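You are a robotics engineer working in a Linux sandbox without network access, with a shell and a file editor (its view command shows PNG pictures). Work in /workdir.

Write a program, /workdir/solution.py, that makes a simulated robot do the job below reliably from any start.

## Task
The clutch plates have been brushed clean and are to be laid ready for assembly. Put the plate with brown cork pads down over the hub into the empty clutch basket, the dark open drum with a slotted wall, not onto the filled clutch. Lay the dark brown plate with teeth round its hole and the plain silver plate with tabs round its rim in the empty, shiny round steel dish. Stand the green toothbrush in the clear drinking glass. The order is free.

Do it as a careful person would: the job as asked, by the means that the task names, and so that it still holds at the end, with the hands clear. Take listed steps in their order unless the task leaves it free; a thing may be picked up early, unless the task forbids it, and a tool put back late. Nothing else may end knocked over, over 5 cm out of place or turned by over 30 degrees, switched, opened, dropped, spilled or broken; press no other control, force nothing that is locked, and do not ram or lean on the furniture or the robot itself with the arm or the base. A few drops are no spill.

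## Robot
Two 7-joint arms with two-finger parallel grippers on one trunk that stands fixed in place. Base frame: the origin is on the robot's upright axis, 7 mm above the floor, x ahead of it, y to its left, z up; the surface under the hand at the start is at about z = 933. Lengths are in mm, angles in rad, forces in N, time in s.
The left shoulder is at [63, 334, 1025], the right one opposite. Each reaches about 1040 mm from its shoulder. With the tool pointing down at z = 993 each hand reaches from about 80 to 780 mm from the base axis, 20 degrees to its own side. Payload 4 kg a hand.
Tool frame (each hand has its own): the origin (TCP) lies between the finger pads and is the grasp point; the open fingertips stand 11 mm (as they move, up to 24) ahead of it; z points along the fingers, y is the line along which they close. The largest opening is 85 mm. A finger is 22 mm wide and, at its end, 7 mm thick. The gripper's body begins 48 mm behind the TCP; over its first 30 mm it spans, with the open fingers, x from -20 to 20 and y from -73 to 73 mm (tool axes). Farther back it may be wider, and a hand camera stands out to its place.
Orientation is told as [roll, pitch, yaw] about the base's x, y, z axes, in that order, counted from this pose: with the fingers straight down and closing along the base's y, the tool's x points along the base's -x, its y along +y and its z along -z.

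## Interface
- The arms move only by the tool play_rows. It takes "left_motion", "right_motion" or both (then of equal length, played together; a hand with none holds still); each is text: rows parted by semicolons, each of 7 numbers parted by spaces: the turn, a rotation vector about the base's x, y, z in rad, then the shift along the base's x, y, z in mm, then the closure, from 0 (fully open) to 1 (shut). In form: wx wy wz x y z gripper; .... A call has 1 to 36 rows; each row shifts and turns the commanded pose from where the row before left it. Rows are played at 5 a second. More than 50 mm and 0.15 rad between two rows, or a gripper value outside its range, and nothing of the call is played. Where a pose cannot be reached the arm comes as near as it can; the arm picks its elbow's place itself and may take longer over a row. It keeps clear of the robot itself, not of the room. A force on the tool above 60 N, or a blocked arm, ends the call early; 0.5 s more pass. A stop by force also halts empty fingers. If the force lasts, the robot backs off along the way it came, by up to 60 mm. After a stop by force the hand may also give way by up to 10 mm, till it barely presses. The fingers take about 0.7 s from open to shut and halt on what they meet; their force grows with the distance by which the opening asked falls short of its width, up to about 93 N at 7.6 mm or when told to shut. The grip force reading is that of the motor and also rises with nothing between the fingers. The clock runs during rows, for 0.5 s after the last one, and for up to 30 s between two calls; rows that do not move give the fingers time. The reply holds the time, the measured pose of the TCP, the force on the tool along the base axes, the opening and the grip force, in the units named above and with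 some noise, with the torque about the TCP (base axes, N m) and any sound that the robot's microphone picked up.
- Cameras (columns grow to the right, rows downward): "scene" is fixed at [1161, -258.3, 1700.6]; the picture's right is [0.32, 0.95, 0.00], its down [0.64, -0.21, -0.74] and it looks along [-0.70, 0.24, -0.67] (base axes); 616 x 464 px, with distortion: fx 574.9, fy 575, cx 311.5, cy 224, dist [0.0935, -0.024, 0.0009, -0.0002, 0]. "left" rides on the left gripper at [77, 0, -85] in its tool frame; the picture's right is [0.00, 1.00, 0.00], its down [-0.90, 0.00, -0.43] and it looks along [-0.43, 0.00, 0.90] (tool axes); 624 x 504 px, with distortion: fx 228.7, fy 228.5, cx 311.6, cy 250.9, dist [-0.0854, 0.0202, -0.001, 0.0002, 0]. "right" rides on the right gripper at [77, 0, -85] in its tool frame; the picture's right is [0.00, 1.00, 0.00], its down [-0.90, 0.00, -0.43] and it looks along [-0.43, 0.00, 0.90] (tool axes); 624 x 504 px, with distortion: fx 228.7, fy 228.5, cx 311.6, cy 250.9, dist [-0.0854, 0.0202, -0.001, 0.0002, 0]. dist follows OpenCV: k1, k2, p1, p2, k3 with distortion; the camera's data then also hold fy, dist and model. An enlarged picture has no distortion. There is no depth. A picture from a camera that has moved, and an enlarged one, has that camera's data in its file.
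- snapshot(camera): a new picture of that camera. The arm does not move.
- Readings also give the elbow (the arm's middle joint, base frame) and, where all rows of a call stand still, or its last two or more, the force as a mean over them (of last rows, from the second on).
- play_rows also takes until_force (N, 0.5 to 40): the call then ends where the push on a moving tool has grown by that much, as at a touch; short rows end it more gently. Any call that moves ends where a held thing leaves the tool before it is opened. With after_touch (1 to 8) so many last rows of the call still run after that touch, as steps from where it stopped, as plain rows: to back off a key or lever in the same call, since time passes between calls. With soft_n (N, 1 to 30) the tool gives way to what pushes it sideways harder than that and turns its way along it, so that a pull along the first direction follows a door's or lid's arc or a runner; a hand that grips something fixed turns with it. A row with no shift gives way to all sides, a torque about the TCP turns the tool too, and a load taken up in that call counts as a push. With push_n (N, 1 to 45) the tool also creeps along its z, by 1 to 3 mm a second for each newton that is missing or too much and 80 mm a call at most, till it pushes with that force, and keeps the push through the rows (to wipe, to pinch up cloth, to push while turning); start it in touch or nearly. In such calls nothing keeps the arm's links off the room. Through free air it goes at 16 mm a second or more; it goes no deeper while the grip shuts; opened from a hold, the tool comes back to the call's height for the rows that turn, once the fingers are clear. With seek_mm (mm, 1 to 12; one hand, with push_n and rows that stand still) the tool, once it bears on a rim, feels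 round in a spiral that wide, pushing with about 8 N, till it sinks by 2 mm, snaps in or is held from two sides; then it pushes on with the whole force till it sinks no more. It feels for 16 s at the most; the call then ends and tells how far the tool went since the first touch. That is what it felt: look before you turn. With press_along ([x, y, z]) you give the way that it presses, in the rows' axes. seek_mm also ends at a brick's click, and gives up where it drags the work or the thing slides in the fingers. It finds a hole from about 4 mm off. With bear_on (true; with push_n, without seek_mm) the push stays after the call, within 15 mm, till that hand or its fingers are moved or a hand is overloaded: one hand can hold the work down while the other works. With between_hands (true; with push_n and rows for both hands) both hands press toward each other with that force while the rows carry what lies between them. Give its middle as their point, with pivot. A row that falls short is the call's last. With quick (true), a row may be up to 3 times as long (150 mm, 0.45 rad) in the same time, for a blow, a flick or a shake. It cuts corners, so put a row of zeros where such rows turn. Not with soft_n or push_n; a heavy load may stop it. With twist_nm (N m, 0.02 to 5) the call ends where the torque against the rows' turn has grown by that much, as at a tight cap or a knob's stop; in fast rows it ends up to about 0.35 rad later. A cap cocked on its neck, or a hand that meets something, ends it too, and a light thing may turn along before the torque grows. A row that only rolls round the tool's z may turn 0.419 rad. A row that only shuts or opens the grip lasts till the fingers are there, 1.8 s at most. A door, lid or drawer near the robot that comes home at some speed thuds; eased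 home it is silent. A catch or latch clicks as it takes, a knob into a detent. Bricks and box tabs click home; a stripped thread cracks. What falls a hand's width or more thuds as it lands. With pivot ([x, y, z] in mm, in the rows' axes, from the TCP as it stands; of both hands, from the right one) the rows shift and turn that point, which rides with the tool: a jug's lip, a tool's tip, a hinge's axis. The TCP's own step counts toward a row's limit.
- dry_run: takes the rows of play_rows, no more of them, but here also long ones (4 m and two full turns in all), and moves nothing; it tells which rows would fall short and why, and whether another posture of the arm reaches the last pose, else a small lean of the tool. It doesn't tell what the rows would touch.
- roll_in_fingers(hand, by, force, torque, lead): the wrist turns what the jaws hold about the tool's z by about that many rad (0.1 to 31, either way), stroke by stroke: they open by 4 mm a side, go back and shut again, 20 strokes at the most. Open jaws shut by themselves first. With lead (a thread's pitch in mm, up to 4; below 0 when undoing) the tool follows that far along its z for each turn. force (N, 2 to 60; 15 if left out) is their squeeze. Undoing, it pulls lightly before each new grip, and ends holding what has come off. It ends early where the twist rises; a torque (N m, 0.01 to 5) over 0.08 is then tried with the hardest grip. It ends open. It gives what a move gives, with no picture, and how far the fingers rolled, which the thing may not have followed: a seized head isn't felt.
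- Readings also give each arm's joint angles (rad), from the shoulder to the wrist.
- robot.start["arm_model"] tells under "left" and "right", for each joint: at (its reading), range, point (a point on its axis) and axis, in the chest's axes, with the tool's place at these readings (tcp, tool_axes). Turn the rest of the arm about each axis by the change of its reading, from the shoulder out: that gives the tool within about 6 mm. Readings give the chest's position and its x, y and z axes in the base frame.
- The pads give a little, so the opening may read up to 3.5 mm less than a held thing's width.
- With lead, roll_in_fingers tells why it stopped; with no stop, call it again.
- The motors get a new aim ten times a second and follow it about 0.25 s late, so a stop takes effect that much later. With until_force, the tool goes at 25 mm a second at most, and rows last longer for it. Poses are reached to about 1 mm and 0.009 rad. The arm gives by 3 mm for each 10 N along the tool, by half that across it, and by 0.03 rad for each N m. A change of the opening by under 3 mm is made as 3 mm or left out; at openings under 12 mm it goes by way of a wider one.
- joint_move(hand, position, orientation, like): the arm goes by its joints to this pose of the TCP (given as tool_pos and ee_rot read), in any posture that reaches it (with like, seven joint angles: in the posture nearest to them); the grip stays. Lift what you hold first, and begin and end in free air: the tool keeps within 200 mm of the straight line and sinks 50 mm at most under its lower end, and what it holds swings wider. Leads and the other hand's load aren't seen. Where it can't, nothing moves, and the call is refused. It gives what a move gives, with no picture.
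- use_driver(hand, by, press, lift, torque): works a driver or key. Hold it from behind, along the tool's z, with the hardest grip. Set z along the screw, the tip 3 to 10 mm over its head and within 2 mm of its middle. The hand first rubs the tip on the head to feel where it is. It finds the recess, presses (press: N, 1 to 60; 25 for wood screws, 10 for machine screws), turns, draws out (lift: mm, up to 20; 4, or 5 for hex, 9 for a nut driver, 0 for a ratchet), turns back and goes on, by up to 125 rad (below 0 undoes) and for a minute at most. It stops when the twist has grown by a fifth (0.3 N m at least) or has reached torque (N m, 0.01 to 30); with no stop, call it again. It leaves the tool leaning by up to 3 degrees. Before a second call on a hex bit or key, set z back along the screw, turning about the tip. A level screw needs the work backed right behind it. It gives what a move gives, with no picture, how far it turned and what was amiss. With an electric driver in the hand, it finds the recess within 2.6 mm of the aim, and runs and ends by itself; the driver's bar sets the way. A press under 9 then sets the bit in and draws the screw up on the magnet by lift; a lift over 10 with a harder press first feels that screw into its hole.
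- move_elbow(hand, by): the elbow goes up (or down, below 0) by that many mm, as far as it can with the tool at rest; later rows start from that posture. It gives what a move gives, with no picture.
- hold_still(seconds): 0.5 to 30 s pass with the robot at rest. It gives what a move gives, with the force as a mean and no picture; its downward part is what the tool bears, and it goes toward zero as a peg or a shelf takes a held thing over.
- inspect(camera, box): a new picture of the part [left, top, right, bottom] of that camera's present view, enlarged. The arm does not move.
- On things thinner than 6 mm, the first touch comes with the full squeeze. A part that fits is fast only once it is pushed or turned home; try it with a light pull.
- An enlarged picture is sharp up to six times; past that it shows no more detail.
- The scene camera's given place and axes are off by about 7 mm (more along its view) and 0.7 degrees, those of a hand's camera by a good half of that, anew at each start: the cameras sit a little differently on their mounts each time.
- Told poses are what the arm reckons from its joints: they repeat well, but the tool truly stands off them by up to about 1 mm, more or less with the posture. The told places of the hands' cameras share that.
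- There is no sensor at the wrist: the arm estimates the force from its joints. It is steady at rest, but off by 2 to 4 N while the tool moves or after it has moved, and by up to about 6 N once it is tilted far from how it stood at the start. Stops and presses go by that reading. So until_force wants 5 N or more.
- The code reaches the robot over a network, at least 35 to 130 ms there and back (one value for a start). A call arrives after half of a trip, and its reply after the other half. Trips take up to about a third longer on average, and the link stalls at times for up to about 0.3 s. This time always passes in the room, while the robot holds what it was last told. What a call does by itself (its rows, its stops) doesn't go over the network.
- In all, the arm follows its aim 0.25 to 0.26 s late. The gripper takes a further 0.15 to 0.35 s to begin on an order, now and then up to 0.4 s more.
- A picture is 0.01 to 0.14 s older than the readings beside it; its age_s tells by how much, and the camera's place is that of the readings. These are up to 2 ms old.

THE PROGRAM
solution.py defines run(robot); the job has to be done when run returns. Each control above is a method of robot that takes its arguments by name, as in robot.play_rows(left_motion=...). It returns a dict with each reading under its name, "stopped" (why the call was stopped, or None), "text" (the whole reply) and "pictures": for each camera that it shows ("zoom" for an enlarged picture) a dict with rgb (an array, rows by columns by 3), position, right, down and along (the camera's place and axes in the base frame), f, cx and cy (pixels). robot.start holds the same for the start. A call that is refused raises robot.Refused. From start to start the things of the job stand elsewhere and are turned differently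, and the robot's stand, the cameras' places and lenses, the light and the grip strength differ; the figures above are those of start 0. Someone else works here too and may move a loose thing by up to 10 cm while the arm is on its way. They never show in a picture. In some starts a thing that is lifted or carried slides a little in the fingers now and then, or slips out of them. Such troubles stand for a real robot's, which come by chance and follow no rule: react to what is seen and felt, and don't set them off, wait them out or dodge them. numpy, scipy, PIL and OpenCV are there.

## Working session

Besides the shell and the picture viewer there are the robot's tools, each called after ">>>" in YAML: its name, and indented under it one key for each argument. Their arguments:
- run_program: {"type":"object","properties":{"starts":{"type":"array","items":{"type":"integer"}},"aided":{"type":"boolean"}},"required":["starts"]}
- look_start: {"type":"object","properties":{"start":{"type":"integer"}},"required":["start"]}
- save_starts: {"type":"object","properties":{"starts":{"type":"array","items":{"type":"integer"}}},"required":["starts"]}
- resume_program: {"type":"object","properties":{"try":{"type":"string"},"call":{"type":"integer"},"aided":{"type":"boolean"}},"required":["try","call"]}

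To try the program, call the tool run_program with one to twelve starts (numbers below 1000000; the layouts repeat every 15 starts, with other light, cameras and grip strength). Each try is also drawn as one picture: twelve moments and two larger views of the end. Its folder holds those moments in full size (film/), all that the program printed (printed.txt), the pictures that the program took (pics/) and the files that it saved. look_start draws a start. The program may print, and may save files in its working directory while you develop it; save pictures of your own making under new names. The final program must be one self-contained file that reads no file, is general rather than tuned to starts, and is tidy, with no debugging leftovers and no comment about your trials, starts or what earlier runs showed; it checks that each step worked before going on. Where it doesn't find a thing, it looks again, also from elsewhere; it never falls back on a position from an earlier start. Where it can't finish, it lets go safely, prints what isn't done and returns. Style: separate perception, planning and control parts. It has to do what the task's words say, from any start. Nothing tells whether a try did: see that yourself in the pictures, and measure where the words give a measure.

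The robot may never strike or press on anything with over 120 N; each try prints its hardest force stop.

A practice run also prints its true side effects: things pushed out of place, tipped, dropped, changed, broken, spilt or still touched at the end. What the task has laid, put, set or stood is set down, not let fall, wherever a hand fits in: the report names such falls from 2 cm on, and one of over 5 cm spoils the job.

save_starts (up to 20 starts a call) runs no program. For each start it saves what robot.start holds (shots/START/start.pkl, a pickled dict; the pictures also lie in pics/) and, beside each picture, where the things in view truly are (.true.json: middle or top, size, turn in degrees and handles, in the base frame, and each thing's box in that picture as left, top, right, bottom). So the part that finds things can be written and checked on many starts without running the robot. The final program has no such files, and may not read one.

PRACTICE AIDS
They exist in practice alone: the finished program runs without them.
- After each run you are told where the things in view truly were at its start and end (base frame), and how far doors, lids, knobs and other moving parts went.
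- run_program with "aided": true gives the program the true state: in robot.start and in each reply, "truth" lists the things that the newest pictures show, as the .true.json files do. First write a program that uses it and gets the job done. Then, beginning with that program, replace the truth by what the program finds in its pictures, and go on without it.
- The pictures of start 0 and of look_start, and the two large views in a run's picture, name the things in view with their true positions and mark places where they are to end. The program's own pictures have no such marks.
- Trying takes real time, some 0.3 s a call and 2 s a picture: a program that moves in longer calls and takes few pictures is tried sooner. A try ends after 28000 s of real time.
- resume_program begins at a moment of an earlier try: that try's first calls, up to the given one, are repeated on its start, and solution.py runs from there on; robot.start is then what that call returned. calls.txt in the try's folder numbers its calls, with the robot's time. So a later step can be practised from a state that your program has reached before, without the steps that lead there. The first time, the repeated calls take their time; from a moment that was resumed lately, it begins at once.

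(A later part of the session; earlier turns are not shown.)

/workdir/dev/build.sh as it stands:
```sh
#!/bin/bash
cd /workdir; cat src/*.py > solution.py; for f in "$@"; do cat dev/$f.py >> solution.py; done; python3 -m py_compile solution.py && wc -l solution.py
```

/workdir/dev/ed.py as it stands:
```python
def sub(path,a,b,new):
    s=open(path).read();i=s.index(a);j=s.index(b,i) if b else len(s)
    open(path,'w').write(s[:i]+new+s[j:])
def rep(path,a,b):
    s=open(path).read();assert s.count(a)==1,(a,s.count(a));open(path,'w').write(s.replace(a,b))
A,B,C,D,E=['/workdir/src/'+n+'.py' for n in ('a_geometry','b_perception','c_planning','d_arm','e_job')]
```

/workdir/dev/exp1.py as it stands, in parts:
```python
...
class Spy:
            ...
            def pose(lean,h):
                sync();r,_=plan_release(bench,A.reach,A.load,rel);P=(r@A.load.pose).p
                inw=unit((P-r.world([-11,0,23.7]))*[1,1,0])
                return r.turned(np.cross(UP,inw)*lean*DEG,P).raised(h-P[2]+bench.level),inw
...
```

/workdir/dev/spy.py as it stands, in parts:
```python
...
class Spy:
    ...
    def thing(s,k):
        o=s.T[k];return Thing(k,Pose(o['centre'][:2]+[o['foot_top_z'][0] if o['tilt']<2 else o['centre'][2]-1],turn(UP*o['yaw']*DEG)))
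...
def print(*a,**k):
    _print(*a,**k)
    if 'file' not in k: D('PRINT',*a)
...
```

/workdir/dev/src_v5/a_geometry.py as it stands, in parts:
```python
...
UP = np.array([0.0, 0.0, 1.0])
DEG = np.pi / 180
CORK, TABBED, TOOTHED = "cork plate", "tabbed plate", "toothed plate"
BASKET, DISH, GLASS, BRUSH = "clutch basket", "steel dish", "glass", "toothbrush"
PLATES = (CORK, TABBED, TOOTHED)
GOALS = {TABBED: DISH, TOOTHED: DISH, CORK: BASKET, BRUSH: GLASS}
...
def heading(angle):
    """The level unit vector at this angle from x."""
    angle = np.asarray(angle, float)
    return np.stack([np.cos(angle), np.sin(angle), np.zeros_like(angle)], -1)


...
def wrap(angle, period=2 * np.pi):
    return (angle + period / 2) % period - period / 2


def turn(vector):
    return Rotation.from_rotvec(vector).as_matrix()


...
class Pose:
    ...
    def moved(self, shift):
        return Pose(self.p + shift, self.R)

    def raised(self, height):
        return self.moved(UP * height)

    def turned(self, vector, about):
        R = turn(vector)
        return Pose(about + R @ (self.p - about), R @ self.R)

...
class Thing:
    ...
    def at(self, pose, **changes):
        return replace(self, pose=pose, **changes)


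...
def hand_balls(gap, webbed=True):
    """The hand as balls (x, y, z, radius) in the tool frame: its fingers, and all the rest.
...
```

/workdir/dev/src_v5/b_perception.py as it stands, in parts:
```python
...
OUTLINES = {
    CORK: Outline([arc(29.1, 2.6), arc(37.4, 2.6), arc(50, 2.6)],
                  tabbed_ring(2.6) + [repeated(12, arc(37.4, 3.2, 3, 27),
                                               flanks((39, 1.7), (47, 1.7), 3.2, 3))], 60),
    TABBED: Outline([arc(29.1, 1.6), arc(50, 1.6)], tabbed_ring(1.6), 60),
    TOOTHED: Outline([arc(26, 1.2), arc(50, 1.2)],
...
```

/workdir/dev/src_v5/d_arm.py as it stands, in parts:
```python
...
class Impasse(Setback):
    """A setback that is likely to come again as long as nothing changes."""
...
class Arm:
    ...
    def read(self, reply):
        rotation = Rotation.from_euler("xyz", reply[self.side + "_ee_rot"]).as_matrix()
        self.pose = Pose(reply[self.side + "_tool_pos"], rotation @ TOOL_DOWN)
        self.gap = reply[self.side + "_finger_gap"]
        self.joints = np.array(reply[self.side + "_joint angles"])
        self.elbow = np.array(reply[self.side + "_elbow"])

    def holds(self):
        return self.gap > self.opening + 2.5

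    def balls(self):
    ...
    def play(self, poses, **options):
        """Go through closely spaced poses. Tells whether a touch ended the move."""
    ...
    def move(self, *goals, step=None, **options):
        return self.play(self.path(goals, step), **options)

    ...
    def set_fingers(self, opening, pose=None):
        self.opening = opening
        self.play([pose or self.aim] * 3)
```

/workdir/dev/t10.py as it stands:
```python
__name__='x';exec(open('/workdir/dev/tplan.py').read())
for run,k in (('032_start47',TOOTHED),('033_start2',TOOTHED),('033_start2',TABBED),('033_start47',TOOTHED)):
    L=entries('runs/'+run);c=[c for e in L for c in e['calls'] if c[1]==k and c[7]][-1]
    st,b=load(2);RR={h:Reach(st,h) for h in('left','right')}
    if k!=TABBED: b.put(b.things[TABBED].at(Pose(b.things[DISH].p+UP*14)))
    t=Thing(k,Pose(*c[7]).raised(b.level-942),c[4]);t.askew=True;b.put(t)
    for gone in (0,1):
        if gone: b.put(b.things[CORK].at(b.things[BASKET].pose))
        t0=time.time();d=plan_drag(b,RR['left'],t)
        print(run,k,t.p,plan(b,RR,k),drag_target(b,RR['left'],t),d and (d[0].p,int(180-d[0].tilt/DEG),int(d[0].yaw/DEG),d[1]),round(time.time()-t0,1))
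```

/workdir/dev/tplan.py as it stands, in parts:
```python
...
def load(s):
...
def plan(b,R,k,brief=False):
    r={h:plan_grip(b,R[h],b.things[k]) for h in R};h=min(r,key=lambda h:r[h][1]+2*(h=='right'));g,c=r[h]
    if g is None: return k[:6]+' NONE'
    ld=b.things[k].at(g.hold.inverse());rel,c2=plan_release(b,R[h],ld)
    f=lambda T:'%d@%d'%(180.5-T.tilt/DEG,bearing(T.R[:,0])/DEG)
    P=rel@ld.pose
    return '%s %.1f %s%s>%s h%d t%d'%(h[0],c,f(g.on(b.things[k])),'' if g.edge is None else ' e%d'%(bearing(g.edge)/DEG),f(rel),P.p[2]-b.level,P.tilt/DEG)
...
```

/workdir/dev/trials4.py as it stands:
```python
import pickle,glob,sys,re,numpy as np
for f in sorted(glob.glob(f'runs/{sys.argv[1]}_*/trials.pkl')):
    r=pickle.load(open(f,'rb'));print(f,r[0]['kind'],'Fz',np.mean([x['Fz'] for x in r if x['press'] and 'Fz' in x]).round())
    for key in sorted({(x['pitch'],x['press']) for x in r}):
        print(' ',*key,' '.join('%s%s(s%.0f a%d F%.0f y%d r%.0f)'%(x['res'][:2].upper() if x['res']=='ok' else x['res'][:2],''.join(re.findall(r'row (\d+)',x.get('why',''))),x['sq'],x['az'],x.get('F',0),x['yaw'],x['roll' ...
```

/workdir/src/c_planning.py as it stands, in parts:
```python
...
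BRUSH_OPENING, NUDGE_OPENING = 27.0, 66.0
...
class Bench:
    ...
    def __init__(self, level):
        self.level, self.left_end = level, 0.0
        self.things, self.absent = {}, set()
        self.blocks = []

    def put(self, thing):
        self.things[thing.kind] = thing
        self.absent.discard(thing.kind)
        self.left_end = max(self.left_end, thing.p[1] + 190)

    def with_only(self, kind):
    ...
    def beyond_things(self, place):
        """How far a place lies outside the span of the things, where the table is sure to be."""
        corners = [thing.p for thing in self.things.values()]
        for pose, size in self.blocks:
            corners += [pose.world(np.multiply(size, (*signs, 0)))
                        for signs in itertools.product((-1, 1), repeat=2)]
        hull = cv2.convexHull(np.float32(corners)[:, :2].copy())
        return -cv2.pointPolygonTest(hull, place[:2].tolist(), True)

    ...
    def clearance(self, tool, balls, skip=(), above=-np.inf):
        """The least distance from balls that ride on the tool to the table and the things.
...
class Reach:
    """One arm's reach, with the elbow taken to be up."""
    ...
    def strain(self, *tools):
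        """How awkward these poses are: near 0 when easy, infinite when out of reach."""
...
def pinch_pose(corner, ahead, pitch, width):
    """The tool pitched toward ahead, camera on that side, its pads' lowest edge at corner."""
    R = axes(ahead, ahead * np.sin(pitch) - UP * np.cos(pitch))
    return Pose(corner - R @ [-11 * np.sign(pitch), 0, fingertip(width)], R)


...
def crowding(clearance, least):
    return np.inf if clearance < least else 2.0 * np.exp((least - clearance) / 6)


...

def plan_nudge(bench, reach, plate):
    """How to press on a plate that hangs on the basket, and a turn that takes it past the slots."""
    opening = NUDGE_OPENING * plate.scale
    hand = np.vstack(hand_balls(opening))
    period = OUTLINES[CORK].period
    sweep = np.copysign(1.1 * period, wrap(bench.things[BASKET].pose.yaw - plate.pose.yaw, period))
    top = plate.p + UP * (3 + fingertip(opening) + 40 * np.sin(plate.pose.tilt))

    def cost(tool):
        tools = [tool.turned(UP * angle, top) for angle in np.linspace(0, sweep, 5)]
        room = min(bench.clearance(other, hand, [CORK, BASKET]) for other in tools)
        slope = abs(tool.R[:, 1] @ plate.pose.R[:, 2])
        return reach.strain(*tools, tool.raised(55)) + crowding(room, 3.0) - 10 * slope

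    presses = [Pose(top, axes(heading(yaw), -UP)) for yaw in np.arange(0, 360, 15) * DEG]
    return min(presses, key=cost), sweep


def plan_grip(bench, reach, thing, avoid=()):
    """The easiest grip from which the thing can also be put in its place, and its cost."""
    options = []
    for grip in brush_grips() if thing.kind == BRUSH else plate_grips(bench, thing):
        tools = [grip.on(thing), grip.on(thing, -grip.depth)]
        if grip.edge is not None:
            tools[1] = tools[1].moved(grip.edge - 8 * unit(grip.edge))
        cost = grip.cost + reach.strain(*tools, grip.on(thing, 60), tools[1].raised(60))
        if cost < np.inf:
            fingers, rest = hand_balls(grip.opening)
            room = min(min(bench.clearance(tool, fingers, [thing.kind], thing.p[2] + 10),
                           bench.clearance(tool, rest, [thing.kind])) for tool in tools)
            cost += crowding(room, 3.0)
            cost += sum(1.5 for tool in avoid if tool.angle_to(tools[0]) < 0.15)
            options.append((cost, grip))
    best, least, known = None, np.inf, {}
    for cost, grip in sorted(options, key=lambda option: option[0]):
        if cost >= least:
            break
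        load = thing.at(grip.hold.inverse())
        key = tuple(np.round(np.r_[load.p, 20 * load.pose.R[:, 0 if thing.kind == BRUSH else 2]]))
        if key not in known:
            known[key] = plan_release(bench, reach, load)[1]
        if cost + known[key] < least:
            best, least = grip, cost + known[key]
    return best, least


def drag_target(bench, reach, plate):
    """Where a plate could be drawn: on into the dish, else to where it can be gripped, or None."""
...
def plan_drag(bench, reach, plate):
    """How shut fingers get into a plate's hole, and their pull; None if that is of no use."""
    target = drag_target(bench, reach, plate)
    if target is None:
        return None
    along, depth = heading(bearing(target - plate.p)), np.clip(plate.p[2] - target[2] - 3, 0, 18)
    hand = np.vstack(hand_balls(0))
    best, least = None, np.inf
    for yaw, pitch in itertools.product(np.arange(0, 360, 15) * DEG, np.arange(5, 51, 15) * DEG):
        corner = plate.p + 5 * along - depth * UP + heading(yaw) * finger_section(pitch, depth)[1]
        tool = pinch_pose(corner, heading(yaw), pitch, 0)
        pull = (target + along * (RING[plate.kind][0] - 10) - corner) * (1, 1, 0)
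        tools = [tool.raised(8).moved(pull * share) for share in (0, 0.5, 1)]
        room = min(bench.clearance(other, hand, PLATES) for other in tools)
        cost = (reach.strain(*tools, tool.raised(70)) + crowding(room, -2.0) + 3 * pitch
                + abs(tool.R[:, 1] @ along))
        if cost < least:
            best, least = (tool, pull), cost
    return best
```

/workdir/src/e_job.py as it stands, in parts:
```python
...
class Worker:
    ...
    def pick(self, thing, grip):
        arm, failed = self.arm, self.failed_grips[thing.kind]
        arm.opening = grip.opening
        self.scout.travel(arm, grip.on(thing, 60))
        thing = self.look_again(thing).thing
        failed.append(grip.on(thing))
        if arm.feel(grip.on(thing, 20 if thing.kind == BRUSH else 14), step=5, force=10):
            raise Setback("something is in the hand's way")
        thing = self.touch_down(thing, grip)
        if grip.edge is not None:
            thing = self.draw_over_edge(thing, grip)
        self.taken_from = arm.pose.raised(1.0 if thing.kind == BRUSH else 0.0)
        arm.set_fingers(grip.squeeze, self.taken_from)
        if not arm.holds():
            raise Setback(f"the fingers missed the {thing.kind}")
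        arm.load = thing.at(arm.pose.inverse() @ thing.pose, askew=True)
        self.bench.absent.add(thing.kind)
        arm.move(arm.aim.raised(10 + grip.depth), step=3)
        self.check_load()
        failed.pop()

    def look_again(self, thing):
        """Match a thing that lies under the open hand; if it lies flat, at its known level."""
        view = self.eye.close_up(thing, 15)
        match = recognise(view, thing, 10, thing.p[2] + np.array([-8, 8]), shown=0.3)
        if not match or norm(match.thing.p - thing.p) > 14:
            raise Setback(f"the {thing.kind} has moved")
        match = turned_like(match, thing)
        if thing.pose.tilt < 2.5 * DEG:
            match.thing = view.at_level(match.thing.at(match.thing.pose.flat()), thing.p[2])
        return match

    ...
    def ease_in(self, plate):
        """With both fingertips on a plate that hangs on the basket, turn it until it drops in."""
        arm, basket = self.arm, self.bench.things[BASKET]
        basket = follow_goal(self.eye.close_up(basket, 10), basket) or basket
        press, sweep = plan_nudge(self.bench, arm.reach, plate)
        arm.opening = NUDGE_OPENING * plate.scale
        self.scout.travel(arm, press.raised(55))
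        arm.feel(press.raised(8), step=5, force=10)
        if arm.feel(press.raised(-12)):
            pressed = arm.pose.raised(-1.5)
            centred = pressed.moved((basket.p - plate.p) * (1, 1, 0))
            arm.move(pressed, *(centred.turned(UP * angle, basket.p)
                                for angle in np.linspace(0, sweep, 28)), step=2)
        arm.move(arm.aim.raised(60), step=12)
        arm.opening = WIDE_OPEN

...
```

```bash
cd /workdir && python3 dev/trials4.py 037
```

```text
runs/037_start106/trials.pkl toothed plate Fz 7.0
  57 0 cl3(s2 a0 F0 y51 r-1) cl3(s2 a0 F0 y54 r-0) sh21(s2 a7 F17 y56 r1) li4(s2 a7 F16 y56 r0) li(s2 a7 F11 y76 r0) li4(s2 a7 F16 y58 r0) cl(s6 a0 F0 y75 r1) cl(s6 a0 F0 y54 r1) st5(s6 a7 F34 y59 r1) st8(s6 a7 F33 y47 r-4)
  57 4 sh5(s2 a0 F18 y54 r1) li5(s2 a0 F18 y84 r0) sh19(s2 a7 F18 y67 r0) st1(s2 a7 F17 y64 r-0) OK(s6 a0 F38 y56 r0) sh9(s6 a0 F32 y59 r1) cl(s6 a0 F0 y80 r0) sh11(s6 a7 F40 y71 r0) sh7(s6 a7 F39 y61 r0)
  62 0 cl3(s2 a0 F0 y63 r0) cl1(s2 a0 F0 y60 r0) sh8(s6 a0 F34 y60 r4) cl(s6 a0 F0 y75 r-0) cl3(s6 a0 F0 y84 r0) sh22(s6 a7 F39 y66 r0) cl3(s6 a7 F0 y62 r0)
  62 4 sh8(s2 a7 F18 y69 r1) sh3(s2 a7 F18 y63 r1) sh(s2 a7 F18 y81 r4) li5(s6 a0 F38 y67 r0) cl3(s6 a0 F0 y63 r1) li5(s6 a0 F34 y57 r0) cl(s6 a0 F0 y62 r1) li3(s6 a0 F33 y70 r0)
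runs/037_start113/trials.pkl toothed plate Fz 5.0
  57 0 cl3(s2 a0 F0 y57 r3) cl3(s2 a0 F0 y53 r3) sh8(s2 a0 F16 y59 r3) OK(s2 a7 F16 y57 r3) sh17(s2 a7 F16 y48 r3) st9(s2 a7 F16 y52 r-2) OK(s6 a0 F27 y60 r-1) sh19(s6 a0 F24 y-42 r2) cl(s6 a0 F0 y36 r4)
  57 4 sh21(s2 a0 F16 y55 r0) sh7(s2 a7 F16 y40 r2) st2(s2 a7 F16 y-41 r-5) li5(s2 a7 F16 y60 r3) sh18(s6 a0 F28 y65 r3) sh10(s6 a0 F49 y62 r1) li5(s6 a7 F27 y53 r-1) OK(s6 a7 F28 y43 r2)
  62 0 cl(s2 a0 F3 y49 r-1) sh5(s2 a0 F15 y59 r1) cl2(s2 a0 F0 y51 r2) cl(s6 a0 F0 y51 r2) cl(s6 a0 F0 y50 r1) cl(s6 a0 F0 y58 r2) OK(s6 a7 F26 y33 r-1)
  62 4 sh6(s2 a0 F16 y50 r0) sh16(s2 a7 F16 y45 r2) sh15(s6 a0 F27 y38 r3) li5(s6 a0 F26 y50 r2) li5(s6 a7 F27 y49 r3) OK(s6 a7 F27 y53 r2) li5(s6 a7 F27 y52 r3)
runs/037_start118/trials.pkl toothed plate Fz 9.0
  57 0 li4(s2 a0 F15 y58 r0) OK(s2 a7 F31 y59 r-1) cl2(s2 a7 F0 y60 r0) sh10(s2 a7 F31 y56 r-1) OK(s6 a0 F32 y59 r0) sh7(s6 a7 F31 y55 r1) sh6(s6 a7 F52 y43 r-3)
  57 4 li4(s2 a0 F15 y51 r3) cl3(s2 a0 F0 y51 r1) sh24(s2 a0 F17 y56 r-1) OK(s6 a0 F51 y43 r-0) li1(s6 a0 F28 y43 r1) cl3(s6 a0 F0 y48 r4) sh14(s6 a7 F34 y-34 r0) cl3(s6 a7 F0 y57 r-0) OK(s6 a7 F31 y52 r3)
  62 0 li4(s2 a0 F19 y51 r1) OK(s2 a0 F17 y43 r0) cl1(s2 a7 F0 y54 r0) cl3(s2 a7 F0 y55 r0) sh9(s6 a0 F36 y47 r1) cl2(s6 a0 F0 y49 r1) cl2(s6 a0 F0 y49 r1) cl(s6 a7 F0 y54 r0) cl2(s6 a7 F0 y43 r6) sh6(s6 a7 F36 y49 r-1)
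  62 4 OK(s2 a0 F34 y47 r1) li5(s2 a0 F18 y44 r0) OK(s2 a7 F16 y56 r0) cl3(s6 a0 F0 y48 r1) OK(s6 a0 F41 y53 r0) cl(s6 a7 F8 y56 r0) cl3(s6 a7 F0 y60 r-0) cl(s6 a7 F0 y58 r1)
runs/037_start47/trials.pkl tabbed plate Fz 3.0
  45 0 li(s2 a30 F18 y29 r0) cl(s2 a30 F0 y-29 r-4) cl(s2 a30 F0 y30 r0) cl(s2 a30 F0 y30 r1) cl(s2 a30 F0 y31 r2) cl(s2 a30 F0 y-28 r0) cl(s2 a30 F0 y-36 r0) cl(s2 a30 F0 y-36 r1) cl(s2 a30 F0 y-36 r-4) cl(s2 a30 F0 y-36 r-1) cl(s2 a30 F0 y-36 r2) li(s6 a30 F50 y30 r0) cl(s6 a30 F0 y30 r-3) cl(s6 a30 F0 y-36 r-4) cl(s6 a30 F0 y-36 r-7) cl(s6 a30 F0 y-36 r-3)
  45 4 cl(s2 a30 F0 y30 r8) cl(s2 a30 F0 y-28 r-3) li(s2 a30 F24 y-35 r-1) cl(s2 a30 F0 y-36 r0) cl(s2 a30 F0 y-36 r0) cl(s2 a30 F0 y-36 r-4) cl(s2 a30 F0 y-36 r-1) cl(s2 a30 F0 y-36 r-5) cl(s2 a30 F0 y-36 r-5) cl(s2 a30 F0 y-36 r-1) cl(s2 a30 F0 y-36 r-2) li(s6 a30 F46 y29 r0) cl(s6 a30 F0 y30 r2) cl3(s6 a30 F0 y-35 r2) cl(s6 a30 F0 y-36 r4) cl(s6 a30 F1 y-36 r-4) cl(s6 a30 F0 y-36 r-3)
  51 0 cl(s2 a30 F0 y31 r2) cl(s2 a30 F1 y24 r0) cl(s2 a30 F0 y-36 r-3) cl(s2 a30 F0 y-36 r-3) cl(s2 a30 F0 y-36 r-1) cl(s2 a30 F0 y-36 r-1) cl(s2 a30 F0 y23 r-3) cl(s6 a30 F0 y30 r3) cl(s6 a30 F0 y30 r0) cl(s6 a30 F0 y30 r1) cl(s6 a30 F0 y24 r3) cl(s6 a30 F0 y-36 r-3) cl(s6 a30 F0 y-36 r-6) cl(s6 a30 F0 y-36 r-1) cl(s6 a30 F0 y-36 r-1)
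  51 4 li(s2 a30 F19 y30 r0) cl(s2 a30 F0 y30 r-1) cl(s2 a30 F0 y30 r0) cl(s2 a30 F0 y23 r-1) cl(s2 a30 F0 y-36 r-3) cl(s2 a30 F0 y23 r-4) cl(s6 a30 F0 y30 r-1) cl(s6 a30 F0 y30 r3) cl(s6 a30 F0 y30 r3) cl(s6 a30 F0 y31 r1) cl(s6 a30 F1 y31 r0) cl(s6 a30 F0 y-36 r1) cl(s6 a30 F0 y-36 r-3) cl(s6 a30 F0 y23 r-1)
```

```bash
cd /workdir && python3 - <<'EOF'
exec(open('dev/ed.py').read())
rep(C,'''        self.blocks = []

''','''        self.blocks, self.places_seen = [], []

''')
rep(C,'''        self.absent.discard(thing.kind)
''','''        self.absent.discard(thing.kind)
        self.places_seen.append(thing.p)
''')
rep(C,'''        corners = [thing.p for thing in self.things.values()]
''','''        corners = list(self.places_seen)
''')
sub(C,'def plan_nudge','def plan_grip','''def plan_nudge(bench, reach, plate):
    """How to press on a plate that hangs on the basket, and a turn that takes it past the slots."""
    opening = NUDGE_OPENING * plate.scale
    hand = np.vstack(hand_balls(opening))
    period = OUTLINES[CORK].period
    sweep = np.copysign(1.1 * period, wrap(bench.things[BASKET].pose.yaw - plate.pose.yaw, period))
    top = plate.p + UP * (3 + 40 * np.sin(plate.pose.tilt))
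    best, least = None, np.inf
    for yaw, pitch in itertools.product(np.arange(0, 360, 15) * DEG, np.array([0, 12, 24]) * DEG):
        tool = pinch_pose(top, heading(yaw), pitch, opening)
        tools = [tool.turned(UP * angle, top) for angle in np.linspace(0, sweep, 5)]
        room = min(bench.clearance(other, hand, [CORK, BASKET]) for other in tools)
        slope = abs(tool.R[:, 1] @ plate.pose.R[:, 2])
        cost = reach.strain(*tools, tool.raised(55)) + crowding(room, 3.0) + 10 * (pitch - slope)
        if cost < least:
            best, least = tool, cost
    return best, sweep


''')
rep(C,'''        tools = [tool.raised(8).moved(pull * share) for share in (0, 0.5, 1)]
        room = min(bench.clearance(other, hand, PLATES) for other in tools)
        cost = (reach.strain(*tools, tool.raised(70)) + crowding(room, -2.0) + 3 * pitch
''','''        tools = [tool.raised(4).moved(pull * share) for share in np.linspace(0, 1, 6)]
        room = min(bench.clearance(other, hand, PLATES) for other in tools)
        cost = (reach.strain(*tools, tool.raised(70)) + crowding(room, -1.0) + 3 * pitch
''')
rep(E,'''        arm.opening = NUDGE_OPENING * plate.scale
''','''        if press is None:
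            raise Impasse("it hangs on the basket, out of reach")
        arm.opening = NUDGE_OPENING * plate.scale
''')
rep(D,'''        self.gap = reply[self.side + "_finger_gap"]
''','''        self.gap, self.squeeze = (reply[f"{self.side}_finger_{name}"] for name in ("gap", "force"))
''')
rep(D,'''        return self.gap > self.opening + 2.5
''','''        return self.gap > self.opening + 2.5 or self.squeeze > 2.5
''')
rep(D,'''        self.play([pose or self.aim] * 3)
''','''        self.play([pose or self.aim] * 3)

    def pinch_lightly(self, widest, narrowest):
        """Shut the fingers a little further at each go, until they only just hold."""
        for opening in np.arange(widest, narrowest, -0.4):
            self.set_fingers(opening)
            if self.squeeze > 4:
                break
            self.set_fingers(opening + 3.5)
''')
rep(E,'''        arm.set_fingers(grip.squeeze, self.taken_from)
''','''        if grip.depth or GOALS[thing.kind] != DISH:
            arm.set_fingers(grip.squeeze, self.taken_from)
        else:
            self.pinch_thin(grip, lightly=len(failed) % 3 == 0)
''')
rep(E,'''    def look_again(self''','''    def pinch_thin(self, grip, lightly):
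        """Keep the fingertips from riding up over a thin edge: press down, or hardly squeeze."""
        if lightly:
            self.arm.pinch_lightly(grip.opening - 8, grip.squeeze + 4)
        else:
            self.arm.set_fingers(grip.squeeze, self.arm.pose.raised(-3))

    def look_again(self''')
rep(E,'''        arm.move(arm.aim.raised(10 + grip.depth), step=3)''','''        arm.move(self.taken_from.raised(10 + grip.depth), step=3)''')
EOF
cat > dev/t11.py <<'EOF'
__name__='x';exec(open('/workdir/dev/tplan.py').read())
st,b=load(2);RR={h:Reach(st,h) for h in('left','right')}
for yaw in (10,50):
    p,sw=plan_nudge(b,RR['left'],b.things[CORK].at(Pose(b.things[BASKET].p+UP*28,turn(UP*yaw*DEG))));print(p.p,180-p.tilt/DEG,p.yaw/DEG,sw)
b.put(b.things[CORK].at(b.things[BASKET].pose));t=b.things[TABBED]
for x,y,yaw in ((799,100,-25),(785,95,-3),(793,100,-23),(800,90,10),(805,85,25),(790,105,40)):
    q=t.at(Pose([x,y,b.level],turn(UP*yaw*DEG)));b.put(q);r=plan(b,RR,TABBED)
    tg=drag_target(b,RR['left'],q);d=plan_drag(b,RR['left'],q)
    if tg is not None: b.put(q.at(Pose(tg,q.pose.R)))
    print(x,y,yaw,r,'|',tg,bool(d),tg is not None and plan(b,RR,TABBED))
EOF
dev/build.sh; python3 dev/t11.py; python3 dev/t10.py | cut -c1-200
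```

```text
1976 solution.py
[709.13  39.87 993.28] 24.0 -45.000000000000014 1.1519173063162575
[710.01  42.   993.28] 24.0 0.0 -1.1519173063162575
799 100 -25 tabbed NONE | None False False
785 95 -3 l 19.1 45@-62>45@-23 h21 t4 | [806.65 107.5  942.  ] True l 15.4 51@-63>51@-14 h22 t3
793 100 -23 tabbed NONE | None False False
800 90 10 l 19.0 45@-49>45@-23 h21 t4 | [808.55 113.49 942.  ] True l 16.2 51@-63>51@-17 h22 t4
805 85 25 l 19.8 45@-48>45@-26 h21 t4 | [805. 110. 942.] True l 19.9 45@-48>45@-26 h21 t4
790 105 40 l 20.3 45@-67>45@-20 h21 t4 | [806.07 124.15 942.  ] True l 17.3 51@-67>51@-11 h22 t3
032_start47 toothed plate [782.98 -26.   972.31] l 8.6 57@1>36@-30 h33 t15 [754.05 -60.47 942.  ] (array([775.02, -27.09, 980.13]), 35, -30, array([-34.32, -42.16,  -0.  ])) 2.5
032_start47 toothed plate [782.98 -26.   972.31] l 8.6 57@1>36@-30 h33 t15 [754.05 -60.47 942.  ] (array([775.02, -27.09, 980.13]), 35, -30, array([-34.32, -42.16,  -0.  ])) 2.5
033_start2 toothed plate [780.82 -28.24 972.04] toothe NONE [746.35 -57.17 942.  ] (array([772.25, -28.72, 979.86]), 35, -30, array([-41.04, -35.44,  -0.  ])) 2.9
033_start2 toothed plate [780.82 -28.24 972.04] toothe NONE [746.35 -57.17 942.  ] (array([772.25, -28.72, 979.86]), 35, -30, array([-41.04, -35.44,  -0.  ])) 3.4
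033_start2 tabbed plate [793.26 100.64 941.57] l 17.3 51@-68>51@-16 h25 t8 None None 0.7
033_start2 tabbed plate [793.26 100.64 941.57] l 17.3 51@-68>51@-16 h25 t8 None None 2.6
033_start47 toothed plate [850.41  -5.96 961.83] toothe NONE [856.18  -4.79 956.  ] (array([844.63,  -4.97, 982.74]), 50, 0, array([14.58,  3.06, -0.  ])) 0.8
033_start47 toothed plate [850.41  -5.96 961.83] toothe NONE [856.18  -4.79 956.  ] (array([844.63,  -4.97, 982.74]), 50, 0, array([14.58,  3.06, -0.  ])) 0.8
```

```bash
cd /workdir && ls && ls dev && wc -l src/*.py solution.py && cat dev/build.sh
```

```text
__pycache__
dev
pics
runs
shots
solution.py
src
start0
a.png
b.png
base.py
blocks.pkl
build.sh
data.py
ed.py
exp1.py
gl.py
gl2.py
ik.py
inhand.py
js.py
lib.py
lint.py
m0.png
m1.png
m2.png
meas.py
mont.py
moved.py
mp.py
plan_new.txt
plan_new2.txt
plan_old.txt
scans.pkl
sheet.py
show.py
slips.py
spy.py
src_v1
src_v2
src_v3
src_v4
src_v5
sum.py
t.py
t1.py
t10.py
t11.py
t2.py
t3.py
t4.py
t5.py
t6.py
t7.py
t8.py
t9.py
tblock.py
tdrop.py
tik.py
tlean.py
tmove.py
tplan.py
tr.py
trials.py
trials2.py
trials3.py
trials4.py
troute.py
troute2.py
wr.py
x_brush.py
x_drop.py
x_el.py
x_hang.py
x_near.py
x_near2.py
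x_near3.py
x_pinch.py
x_trial.py
x_trial2.py
x_trial3.py
x_trial4.py
   175 src/a_geometry.py
   554 src/b_perception.py
   578 src/c_planning.py
   145 src/d_arm.py
   524 src/e_job.py
  1976 solution.py
  3952 total
#!/bin/bash
cd /workdir; cat src/*.py > solution.py; for f in "$@"; do cat dev/$f.py >> solution.py; done; python3 -m py_compile solution.py && wc -l solution.py
```

```bash
cd /workdir && cat src/e_job.py
```

```text
def enlarge(robot, camera, pose, point, radius):
    """A new picture of a level disc round a point, by a camera that stands at this pose."""
    lens = robot.start["pictures"][camera]
    rim = pose.local(point + radius * heading(np.arange(16) * np.pi / 8))
    pixels = rim[:, :2] / np.maximum(rim[:, 2:], 10) * lens["f"] + (lens["cx"], lens["cy"])
    size = np.array(lens["rgb"].shape[1::-1])
    low = np.clip(pixels.min(0), 0, size - 40)
    part = np.r_[low, np.clip(pixels.max(0), low + 40, size)].astype(int).tolist()
    return robot.inspect(camera=camera, box=part)["pictures"]["zoom"]


class Eye:
    """An arm's camera, and where it truly sits against its told place."""

    def __init__(self, robot, arm):
        self.robot, self.arm = robot, arm
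        self.mount = arm.pose.inverse() @ camera_pose(robot.start["pictures"][arm.side])
        self.correction, self.calibrated = Pose(np.zeros(3)), False

    def view(self, point, radius):
        picture = enlarge(self.robot, self.arm.side, self.arm.pose @ self.mount, point, radius)
        hand = np.vstack(hand_balls(self.arm.gap, webbed=False))
        return View(picture, self.correction, self.in_room(hand))

    def from_afar(self, thing):
        """A view by the scene camera, for a thing that the hand hides from its own."""
        pose = camera_pose(self.robot.start["pictures"]["scene"])
        radius = OUTLINES[thing.kind].radius + 40
        picture = enlarge(self.robot, "scene", pose, middle_of(thing), radius)
        return View(picture, Pose(np.zeros(3)), self.in_room(self.arm.balls()))

    def in_room(self, balls):
        return np.c_[self.arm.pose.world(balls[:, :3]), balls[:, 3]]

    def past_load(self, view):
        """The view with what the arm holds masked as well."""
        if self.arm.load:
            view.hide(self.in_room(load_balls(self.arm.load)))
        return view

    def close_up(self, thing, margin):
        return self.past_load(self.view(middle_of(thing), OUTLINES[thing.kind].radius + margin))


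class Scout:
    """Takes the hand cameras round the table and keeps the bench up to date."""

    NOMINAL_LEVEL = 938.0
    GRID = [(400, 250), (700, 250), (700, -50), (400, -50), (400, -350), (700, -350),
            (950, -50), (950, 250), (550, 450), (550, -600), (550, 100), (550, -200)]
    CALIBRATION_VIEWS = [dict(aside=70, pitch=12, distance=170),
                         dict(aside=35, pitch=48, distance=170, aim=8),
                         dict(pitch=0, distance=260, aim=0),
                         dict(aside=-35, pitch=48, distance=170, aim=8),
                         dict(aside=-70, pitch=12, distance=170)]

    def __init__(self, robot, arms):
        self.arms = arms
        self.eyes = {arm: Eye(robot, arm) for arm in arms}
        self.bench = Bench(self.NOMINAL_LEVEL)
        self.level_known = False
        self.resting = set()

    def travel(self, arm, goal):
        """Take an arm to a pose over the table, with the other one out of its way."""
        for other in self.arms:
            if other is not arm:
                self.rest(other)
        self.resting.discard(arm)
        arm.travel(self.bench, goal)

    def rest(self, arm):
        if arm not in self.resting:
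            arm.travel(self.bench, upright_pose(self.bench, arm.reach, arm.outward * 55 * DEG))
            self.resting.add(arm)

    def face(self, arm, point, **how):
        """Turn a camera on a point: this arm's if it can. Returns that eye, or None."""
        if arm.load:
            how.update(beside=-np.copysign(30, arm.load.p[1]), aim=0)
        for looker in [arm] if arm.load else sorted(self.arms, key=lambda other: other is not arm):
            tool = plan_view(self.bench, looker.reach, point, looker.balls(), **how)
            if tool is not None:
                self.travel(looker, tool)
                return self.eyes[looker]
        return None

    def heights(self, kind, view):
        """Between which heights a thing may seem to stand, if its size is not quite known."""
        level = self.bench.level
        doubt = 0.07 * (view.pose.p[2] - level) + (3 if self.level_known else 10)
        return level - doubt, level + doubt + (55 if kind in PLATES else 0)

    def note(self, match):
        """Enter a thing on the bench; what stands on the table is scaled to do so."""
        thing, level = match.thing, self.bench.level
        if thing.pose.tilt < 2.5 * DEG:
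            thing = thing.at(thing.pose.flat())
        if not thing.askew and (thing.kind not in PLATES or thing.p[2] < level + 12):
            thing = match.view.at_level(thing, level)
        self.bench.put(thing)
        return thing

    def scan(self, arm, place, kinds):
        """Look over the table round a place. Returns the kinds found there."""
        point = np.array([*place[:2], self.bench.level])
        eye = self.face(arm, point, distance=380, aim=6)
        if not eye:
            return set()
        wide = eye.past_load(eye.view(point, 220))
        leads = []
        for kind in kinds:
            guess = self.bench.things.get(kind, Thing(kind, None)).at(Pose(point))
            leads += [refine(wide, thing)
                      for thing in search(wide, guess, 190, self.heights(kind, wide), guess.askew)]
        seen = []
        for lead in sorted(filter(is_likely, leads), key=lambda match: -match.support):
            thing = lead.thing
            if all(norm((thing.p - other.thing.p)[:2]) > 40 for other in seen):
                seen += filter(None, [identify(eye.close_up(thing, 30), thing)])
        found = set()
        for match in seen:
            if match.thing.kind not in found and self.is_real(arm, match):
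                found.add(self.note(match).kind)
        return found

    def is_real(self, arm, match):
        """Whether a match that might be chance is seen at the same place from another side."""
        thing = match.thing
        if thing.kind == BRUSH or (OUTLINES[thing.kind].period and thing.pose.tilt < 5 * DEG):
            return True
        aside = wrap(bearing(thing.p - match.view.pose.p) - bearing(thing.p - arm.reach.shoulder))
        other = self.sight(arm, thing, aside=-np.copysign(45, aside), pitch=30, distance=220)
        return bool(other) and norm(other.thing.p - thing.p) < 16

    def survey(self, arm):
        """Look over the table, place by place, until all things and blocks have been seen."""
        missing = {*GOALS, *GOALS.values()}
        for place in self.GRID:
            if missing:
                missing -= self.scan(arm, place, sorted(missing))
        self.calibrate(arm)
        for thing in filter(self.bench.is_on_block, list(self.bench.things.values())):
            self.locate(arm, thing.kind)

    def sight(self, arm, thing, **how):
        """Look closely at where a thing should be."""
        eye = self.face(arm, middle_of(thing), **how)
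        if not eye:
            return None
        view = eye.close_up(thing, 28)
        return recognise(view, thing, 25, self.heights(thing.kind, view))

    def examine(self, arm, thing):
        """A thing's match where it should be, or None. A fallen brush needs several views."""
        match = self.sight(arm, thing, **(dict(pitch=30, distance=230) if arm.load else {}))
        if match and thing.kind == BRUSH and thing.askew:
            views = [match.view, *self.side_views(arm, match.thing.p, 60, 130)]
            match.thing = place_bar(views, match.thing, self.bench.level)
        return match if match and match.thing else None

    def side_views(self, arm, point, aside, radius):
        """Slanting views of a point from the left and from the right."""
        eyes = (self.face(arm, point, aside=angle, pitch=35, distance=280, aim=5)
                for angle in (aside, -aside))
        return [eye.view(point, radius) for eye in eyes if eye]

    def locate(self, arm, kind):
        """Find where a thing is now; if it is not where it was, look round for it."""
        bench, known = self.bench, self.bench.things.get(kind)
        match = known and self.examine(arm, known)
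        places = self.GRID
        if known:
            places = sorted([known.p[:2], *places], key=lambda place: norm(place - known.p[:2]))
        for place in places[:3] if arm.load else places:
            if not match and self.scan(arm, place, [kind]):
                match = self.examine(arm, bench.things[kind])
        if not match:
            if known:
                bench.things[kind] = known.at(known.pose, askew=kind in GOALS)
            raise Impasse(f"the {kind} was not found")
        thing = self.note(match)
        self.map_block(arm, thing)
        return thing

    def map_block(self, arm, thing):
        """If a thing is a plate that lies on a block, enter that on the bench."""
        if self.bench.is_on_block(thing) and (eye := self.face(arm, thing.p)):
            self.bench.add_block(*find_block(eye.view(thing.p, 120), thing, self.bench.level))

    def calibrate(self, arm):
        """Find the camera's true mount and the table's height from views round the basket."""
        eye = self.eyes[arm]
        if eye.calibrated:
            return
        if BASKET not in self.bench.things:
            self.locate(arm, BASKET)
        basket = self.bench.things[BASKET]
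        matches = [self.sight(arm, basket, **how) for how in self.CALIBRATION_VIEWS
                   if plan_view(self.bench, arm.reach, middle_of(basket), arm.balls(), **how)]
        matches = [match for match in matches if match]
        miss = np.inf
        if len(matches) >= 4:
            basket = matches[0].thing
            matches = [turned_like(match, basket) for match in matches]
            basket, change, miss = adjust(basket, matches, freedom(scale=0.05, mount=(4, 0.007)), 3)
        if miss > 1.2:
            self.locate(arm, BASKET)
            raise Setback("the views of the basket do not agree")
        eye.correction, eye.calibrated = eye.correction @ change, True
        self.bench.things[BASKET] = basket
        self.bench.set_level(basket.p[2])
        self.level_known = True


class Worker:
    """Picks each thing up and puts it in its place, checking every step."""

    def __init__(self, robot):
        self.robot = robot
        self.arms = [Arm(robot, side) for side in ("left", "right")]
        self.scout = Scout(robot, self.arms)
        self.bench = self.scout.bench
        self.taken_from = self.afar = None
        self.failed_grips = {kind: [] for kind in GOALS}
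        self.drags_left = 4

    @property
    def eye(self):
        return self.scout.eyes[self.arm]

    def find_stray(self, kind):
        """Look at a thing and at its goal, which a plate may cover.

        Returns the thing, unless it is in its place.
        """
        self.scout.calibrate(self.arm)
        try:
            if kind != CORK or not self.bench.at_goal(CORK, 70):
                self.find_goal(kind)
        except Impasse:
            if kind == BRUSH or GOALS[kind] not in self.bench.things:
                raise
        if kind == BRUSH and self.bench.at_goal(BRUSH, 110) and self.brush_stands():
            return None
        thing = self.scout.locate(self.arm, kind)
        return None if kind in PLATES and self.bench.is_laid(thing) else thing

    def put_away(self, thing):
        if thing.kind == CORK and self.bench.at_goal(CORK, 20):
            self.ease_in(thing)
        elif not self.change_arms(thing):
            grip, _ = plan_grip(self.bench, self.arm.reach, thing, self.failed_grips[thing.kind])
            if grip:
                self.pick(thing, grip)
                self.place()
            else:
                self.drag(thing)

    def change_arms(self, thing):
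        """Go on with the other arm if it has it much easier. Tells whether it is to go on."""
        arm = min(self.arms, key=lambda arm: (0 if arm is self.arm else 2.0) + plan_grip(
            self.bench, arm.reach, thing, self.failed_grips[thing.kind])[1])
        if arm is not self.arm:
            with suppress(Setback):
                self.scout.calibrate(arm)
                self.arm = arm
                return True
        return False

    def pick(self, thing, grip):
        arm, failed = self.arm, self.failed_grips[thing.kind]
        arm.opening = grip.opening
        self.scout.travel(arm, grip.on(thing, 60))
        thing = self.look_again(thing).thing
        failed.append(grip.on(thing))
        if arm.feel(grip.on(thing, 20 if thing.kind == BRUSH else 14), step=5, force=10):
            raise Setback("something is in the hand's way")
        thing = self.touch_down(thing, grip)
        if grip.edge is not None:
            thing = self.draw_over_edge(thing, grip)
        self.taken_from = arm.pose.raised(1.0 if thing.kind == BRUSH else 0.0)
        if grip.depth or GOALS[thing.kind] != DISH:
            arm.set_fingers(grip.squeeze, self.taken_from)
        else:
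            self.pinch_thin(grip, lightly=len(failed) % 3 == 0)
        if not arm.holds():
            raise Setback(f"the fingers missed the {thing.kind}")
        arm.load = thing.at(arm.pose.inverse() @ thing.pose, askew=True)
        self.bench.absent.add(thing.kind)
        arm.move(self.taken_from.raised(10 + grip.depth), step=3)
        self.check_load()
        failed.pop()

    def pinch_thin(self, grip, lightly):
        """Keep the fingertips from riding up over a thin edge: press down, or hardly squeeze."""
        if lightly:
            self.arm.pinch_lightly(grip.opening - 8, grip.squeeze + 4)
        else:
            self.arm.set_fingers(grip.squeeze, self.arm.pose.raised(-3))

    def look_again(self, thing):
        """Match a thing that lies under the open hand; if it lies flat, at its known level."""
        view = self.eye.close_up(thing, 15)
        match = recognise(view, thing, 10, thing.p[2] + np.array([-8, 8]), shown=0.3)
        if not match or norm(match.thing.p - thing.p) > 14:
            raise Setback(f"the {thing.kind} has moved")
        match = turned_like(match, thing)
        if thing.pose.tilt < 2.5 * DEG:
            match.thing = view.at_level(match.thing.at(match.thing.pose.flat()), thing.p[2])
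        return match

    def touch_down(self, thing, grip):
        """Lower the open fingers onto what the thing lies on, which tells its height and size."""
        arm = self.arm
        match = self.look_again(thing)
        thing = match.thing
        for clear in (14 if thing.kind == BRUSH else 6, 3):
            arm.settle(grip.on(thing, clear))
            touched = arm.feel(grip.on(thing, -(grip.depth or GRIP_DEPTH)))
            error = arm.pose.p[2] - grip.on(thing).p[2]
            if error > 5.5:
                raise Setback(f"the fingers came down on top of the {thing.kind}")
            if not touched or (thing.askew and abs(error) > 2):
                break
            thing = match.view.at_level(match.thing, thing.p[2] + error)
            if norm(grip.on(thing).p - arm.pose.p) < 1.5:
                break
        return thing

    def draw_over_edge(self, plate, grip):
        """Draw a plate out by its hole, bit by bit, until the fingers sink beside its block."""
        arm, start, outward = self.arm, plate.p, unit(grip.edge)
        for _ in range(20):
            left = (start + grip.edge - plate.p) @ outward
            if arm.pose.p[2] < grip.on(plate, -grip.depth / 2).p[2] or left < 9:
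                return plate
            step = np.clip(left - 16, 4, 9)
            arm.move(grip.on(plate, 0.2).moved(outward * (step + 5)), step=3)
            plate = self.look_again(plate.at(plate.pose.moved(outward * step))).thing
            arm.settle(grip.on(plate, 1.5))
            arm.feel(grip.on(plate, -grip.depth))
        raise Setback(f"the {plate.kind} could not be drawn over the edge")

    def check_load(self):
        """Make sure that the load is held, and see how."""
        arm = self.arm
        if not arm.holds():
            raise Setback(f"the {arm.load.kind} is not in the fingers")
        if arm.load.kind in PLATES:
            held = arm.load.at(arm.pose @ arm.load.pose)
            match = follow(self.eye.view(held.p, 70), held)
            if not match:
                raise Setback(f"the {held.kind} does not sit right in the fingers")
            arm.load = held.at(arm.pose.inverse() @ match.thing.pose)

    def plan_release(self, near=None):
        release, _ = plan_release(self.bench, self.arm.reach, self.arm.load, near)
        if release is None:
            raise Setback(f"the {GOALS[self.arm.load.kind]} is out of reach")
        return release

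    def find_goal(self, kind):
        """Locate a thing's goal; the glass, which the hand will hide, in the scene camera too."""
        goal, self.afar = self.scout.locate(self.arm, GOALS[kind]), None
        if goal.kind == GLASS:
            self.afar = recognise(self.eye.from_afar(goal), goal, 35, goal.p[2] + np.array([-8, 8]))
        return goal

    def sees_goal(self):
        """Whether the load's goal is still where it was found."""
        if self.afar:
            return bool(follow_goal(self.eye.from_afar(self.afar.thing), self.afar.thing))
        goal = self.bench.things[GOALS[self.arm.load.kind]]
        goal = follow_goal(self.eye.close_up(goal, 10), goal)
        if goal and goal.kind == BASKET:
            self.bench.put(goal)
        return bool(goal)

    def bring_down(self, watchful):
        """Bring the load to where it can be let go. False if its goal is not there."""
        arm = self.arm
        release = self.plan_release()
        self.scout.travel(arm, way_in(self.bench, arm.load, release)[0])
        self.check_load()
        if watchful and not self.sees_goal():
            return False
        release = self.plan_release(release)
        way = way_in(self.bench, arm.load, release)
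        arm.move(*way, step=6)
        arm.feel(release, step=5, force=8)
        if arm.pose.p[2] > release.p[2] + 5 or (watchful and not self.sees_goal()):
            arm.move(*way[::-1], step=10)
            return False
        if arm.load.kind == CORK:
            self.line_up(release)
        return True

    def line_up(self, release):
        """Bring the held plate's middle and tabs exactly over the hub and the slots."""
        arm = self.arm
        for _ in range(3):
            self.check_load()
            release = self.plan_release(release)
            now, wanted = arm.pose @ arm.load.pose, release @ arm.load.pose
            if norm((wanted.p - now.p)[:2]) < 0.4 and abs(wrap(wanted.yaw - now.yaw)) < 0.007:
                break
            arm.settle(release)

    def place(self):
        arm = self.arm
        kind, watchful = arm.load.kind, True
        for _ in range(3):
            if self.bring_down(watchful):
                break
            before = self.bench.things[GOALS[kind]]
            watchful = norm(self.find_goal(kind).p - before.p) > 8
        else:
            raise Setback(f"the {kind} could not be brought into the {GOALS[kind]}")
        self.let_go({CORK: 4.5, BRUSH: 10}.get(kind, 8))
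        back = -arm.aim.R[:, 2] * 45 + UP * 15 if kind == BRUSH else UP * 45
        arm.move(arm.reach.within(arm.aim.moved(back)), step=12)
        arm.opening = WIDE_OPEN

    def let_go(self, wider):
        arm = self.arm
        pose = arm.pose @ arm.load.pose
        if not arm.holds():
            pose = pose.flat().raised(self.taken_from.p[2] - arm.pose.p[2])
        self.bench.put(arm.load.at(pose.flat() if arm.load.kind in PLATES else pose))
        arm.load = None
        arm.set_fingers(arm.gap + wider)

    def brush_stands(self):
        glass = self.bench.things[GLASS]
        views = self.scout.side_views(self.arm, glass.p + UP * 80, 40, 100)
        return bool(views) and standing_share(views, glass) > 0.85

    def ease_in(self, plate):
        """With both fingertips on a plate that hangs on the basket, turn it until it drops in."""
        arm, basket = self.arm, self.bench.things[BASKET]
        basket = follow_goal(self.eye.close_up(basket, 10), basket) or basket
        press, sweep = plan_nudge(self.bench, arm.reach, plate)
        if press is None:
            raise Impasse("it hangs on the basket, out of reach")
        arm.opening = NUDGE_OPENING * plate.scale
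        self.scout.travel(arm, press.raised(55))
        arm.feel(press.raised(8), step=5, force=10)
        if arm.feel(press.raised(-12)):
            pressed = arm.pose.raised(-1.5)
            centred = pressed.moved((basket.p - plate.p) * (1, 1, 0))
            arm.move(pressed, *(centred.turned(UP * angle, basket.p)
                                for angle in np.linspace(0, sweep, 28)), step=2)
        arm.move(arm.aim.raised(60), step=12)
        arm.opening = WIDE_OPEN

    def drag(self, thing):
        """Draw a plate along by its hole. That may shift other things, so it is done sparingly."""
        arm = self.arm
        plan = thing.kind in PLATES and self.drags_left and plan_drag(self.bench, arm.reach, thing)
        if not plan:
            raise Impasse(f"there is no room to grip the {thing.kind}")
        tool, pull = plan
        self.drags_left -= 1
        arm.opening = 0.0
        self.scout.travel(arm, tool.raised(70))
        arm.feel(tool.raised(10), step=5, force=10)
        if arm.feel(tool.raised(-2)):
            tool = arm.pose.raised(2.5 if self.bench.at_goal(thing.kind, 55) else 0.0)
        self.bench.put(thing.at(thing.pose.moved(pull - 10 * unit(pull))))
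        arm.move(tool, tool.moved(pull), step=4)
        arm.move(arm.aim.moved(UP * 60 - unit(pull) * 10), step=12)
        arm.opening = WIDE_OPEN

    def recover(self):
        """After a setback: put back what is still held, and get clear."""
        arm = self.arm
        with suppress(Setback, self.robot.Refused):
            if arm.load and arm.holds():
                if norm(arm.pose.p - self.taken_from.p) > 30:
                    self.scout.travel(arm, self.taken_from.raised(40))
                arm.feel(self.taken_from, step=4)
        with suppress(Setback, self.robot.Refused):
            if arm.load:
                self.let_go(6 if arm.holds() else 13)
        with suppress(Setback, self.robot.Refused):
            if self.bench.clearance(arm.pose, arm.balls()) < 40:
                arm.move(arm.reach.within(arm.aim.raised(60)), step=12)
        arm.opening = WIDE_OPEN

    def work_at(self, kind, attempts):
        """Try to put a thing in its place. Returns None if it is there, else what went wrong."""
        trouble, impasses = "it did not stay there", 0
        for attempt in range(attempts + 1):
            try:
                stray = self.find_stray(kind)
                if not stray:
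                    return None
                if attempt < attempts:
                    self.put_away(stray)
            except (Setback, self.robot.Refused) as setback:
                trouble, impasses = str(setback), impasses + isinstance(setback, Impasse)
                print(f"{kind}: {trouble}")
                self.recover()
            if impasses > 1:
                break
        return trouble


def run(robot):
    worker = Worker(robot)
    with suppress(Setback, robot.Refused):
        worker.scout.survey(worker.arm)
    undone = dict.fromkeys(GOALS)
    for attempts in (12, 8):
        undone = {kind: trouble for kind in undone if (trouble := worker.work_at(kind, attempts))}
    for arm in worker.arms:
        with suppress(Setback, robot.Refused):
            worker.scout.rest(arm)
    for kind, trouble in undone.items():
        print(f"Not done: the {kind} is not in the {GOALS[kind]} ({trouble}).")
    if not undone:
        print("Done.")
```

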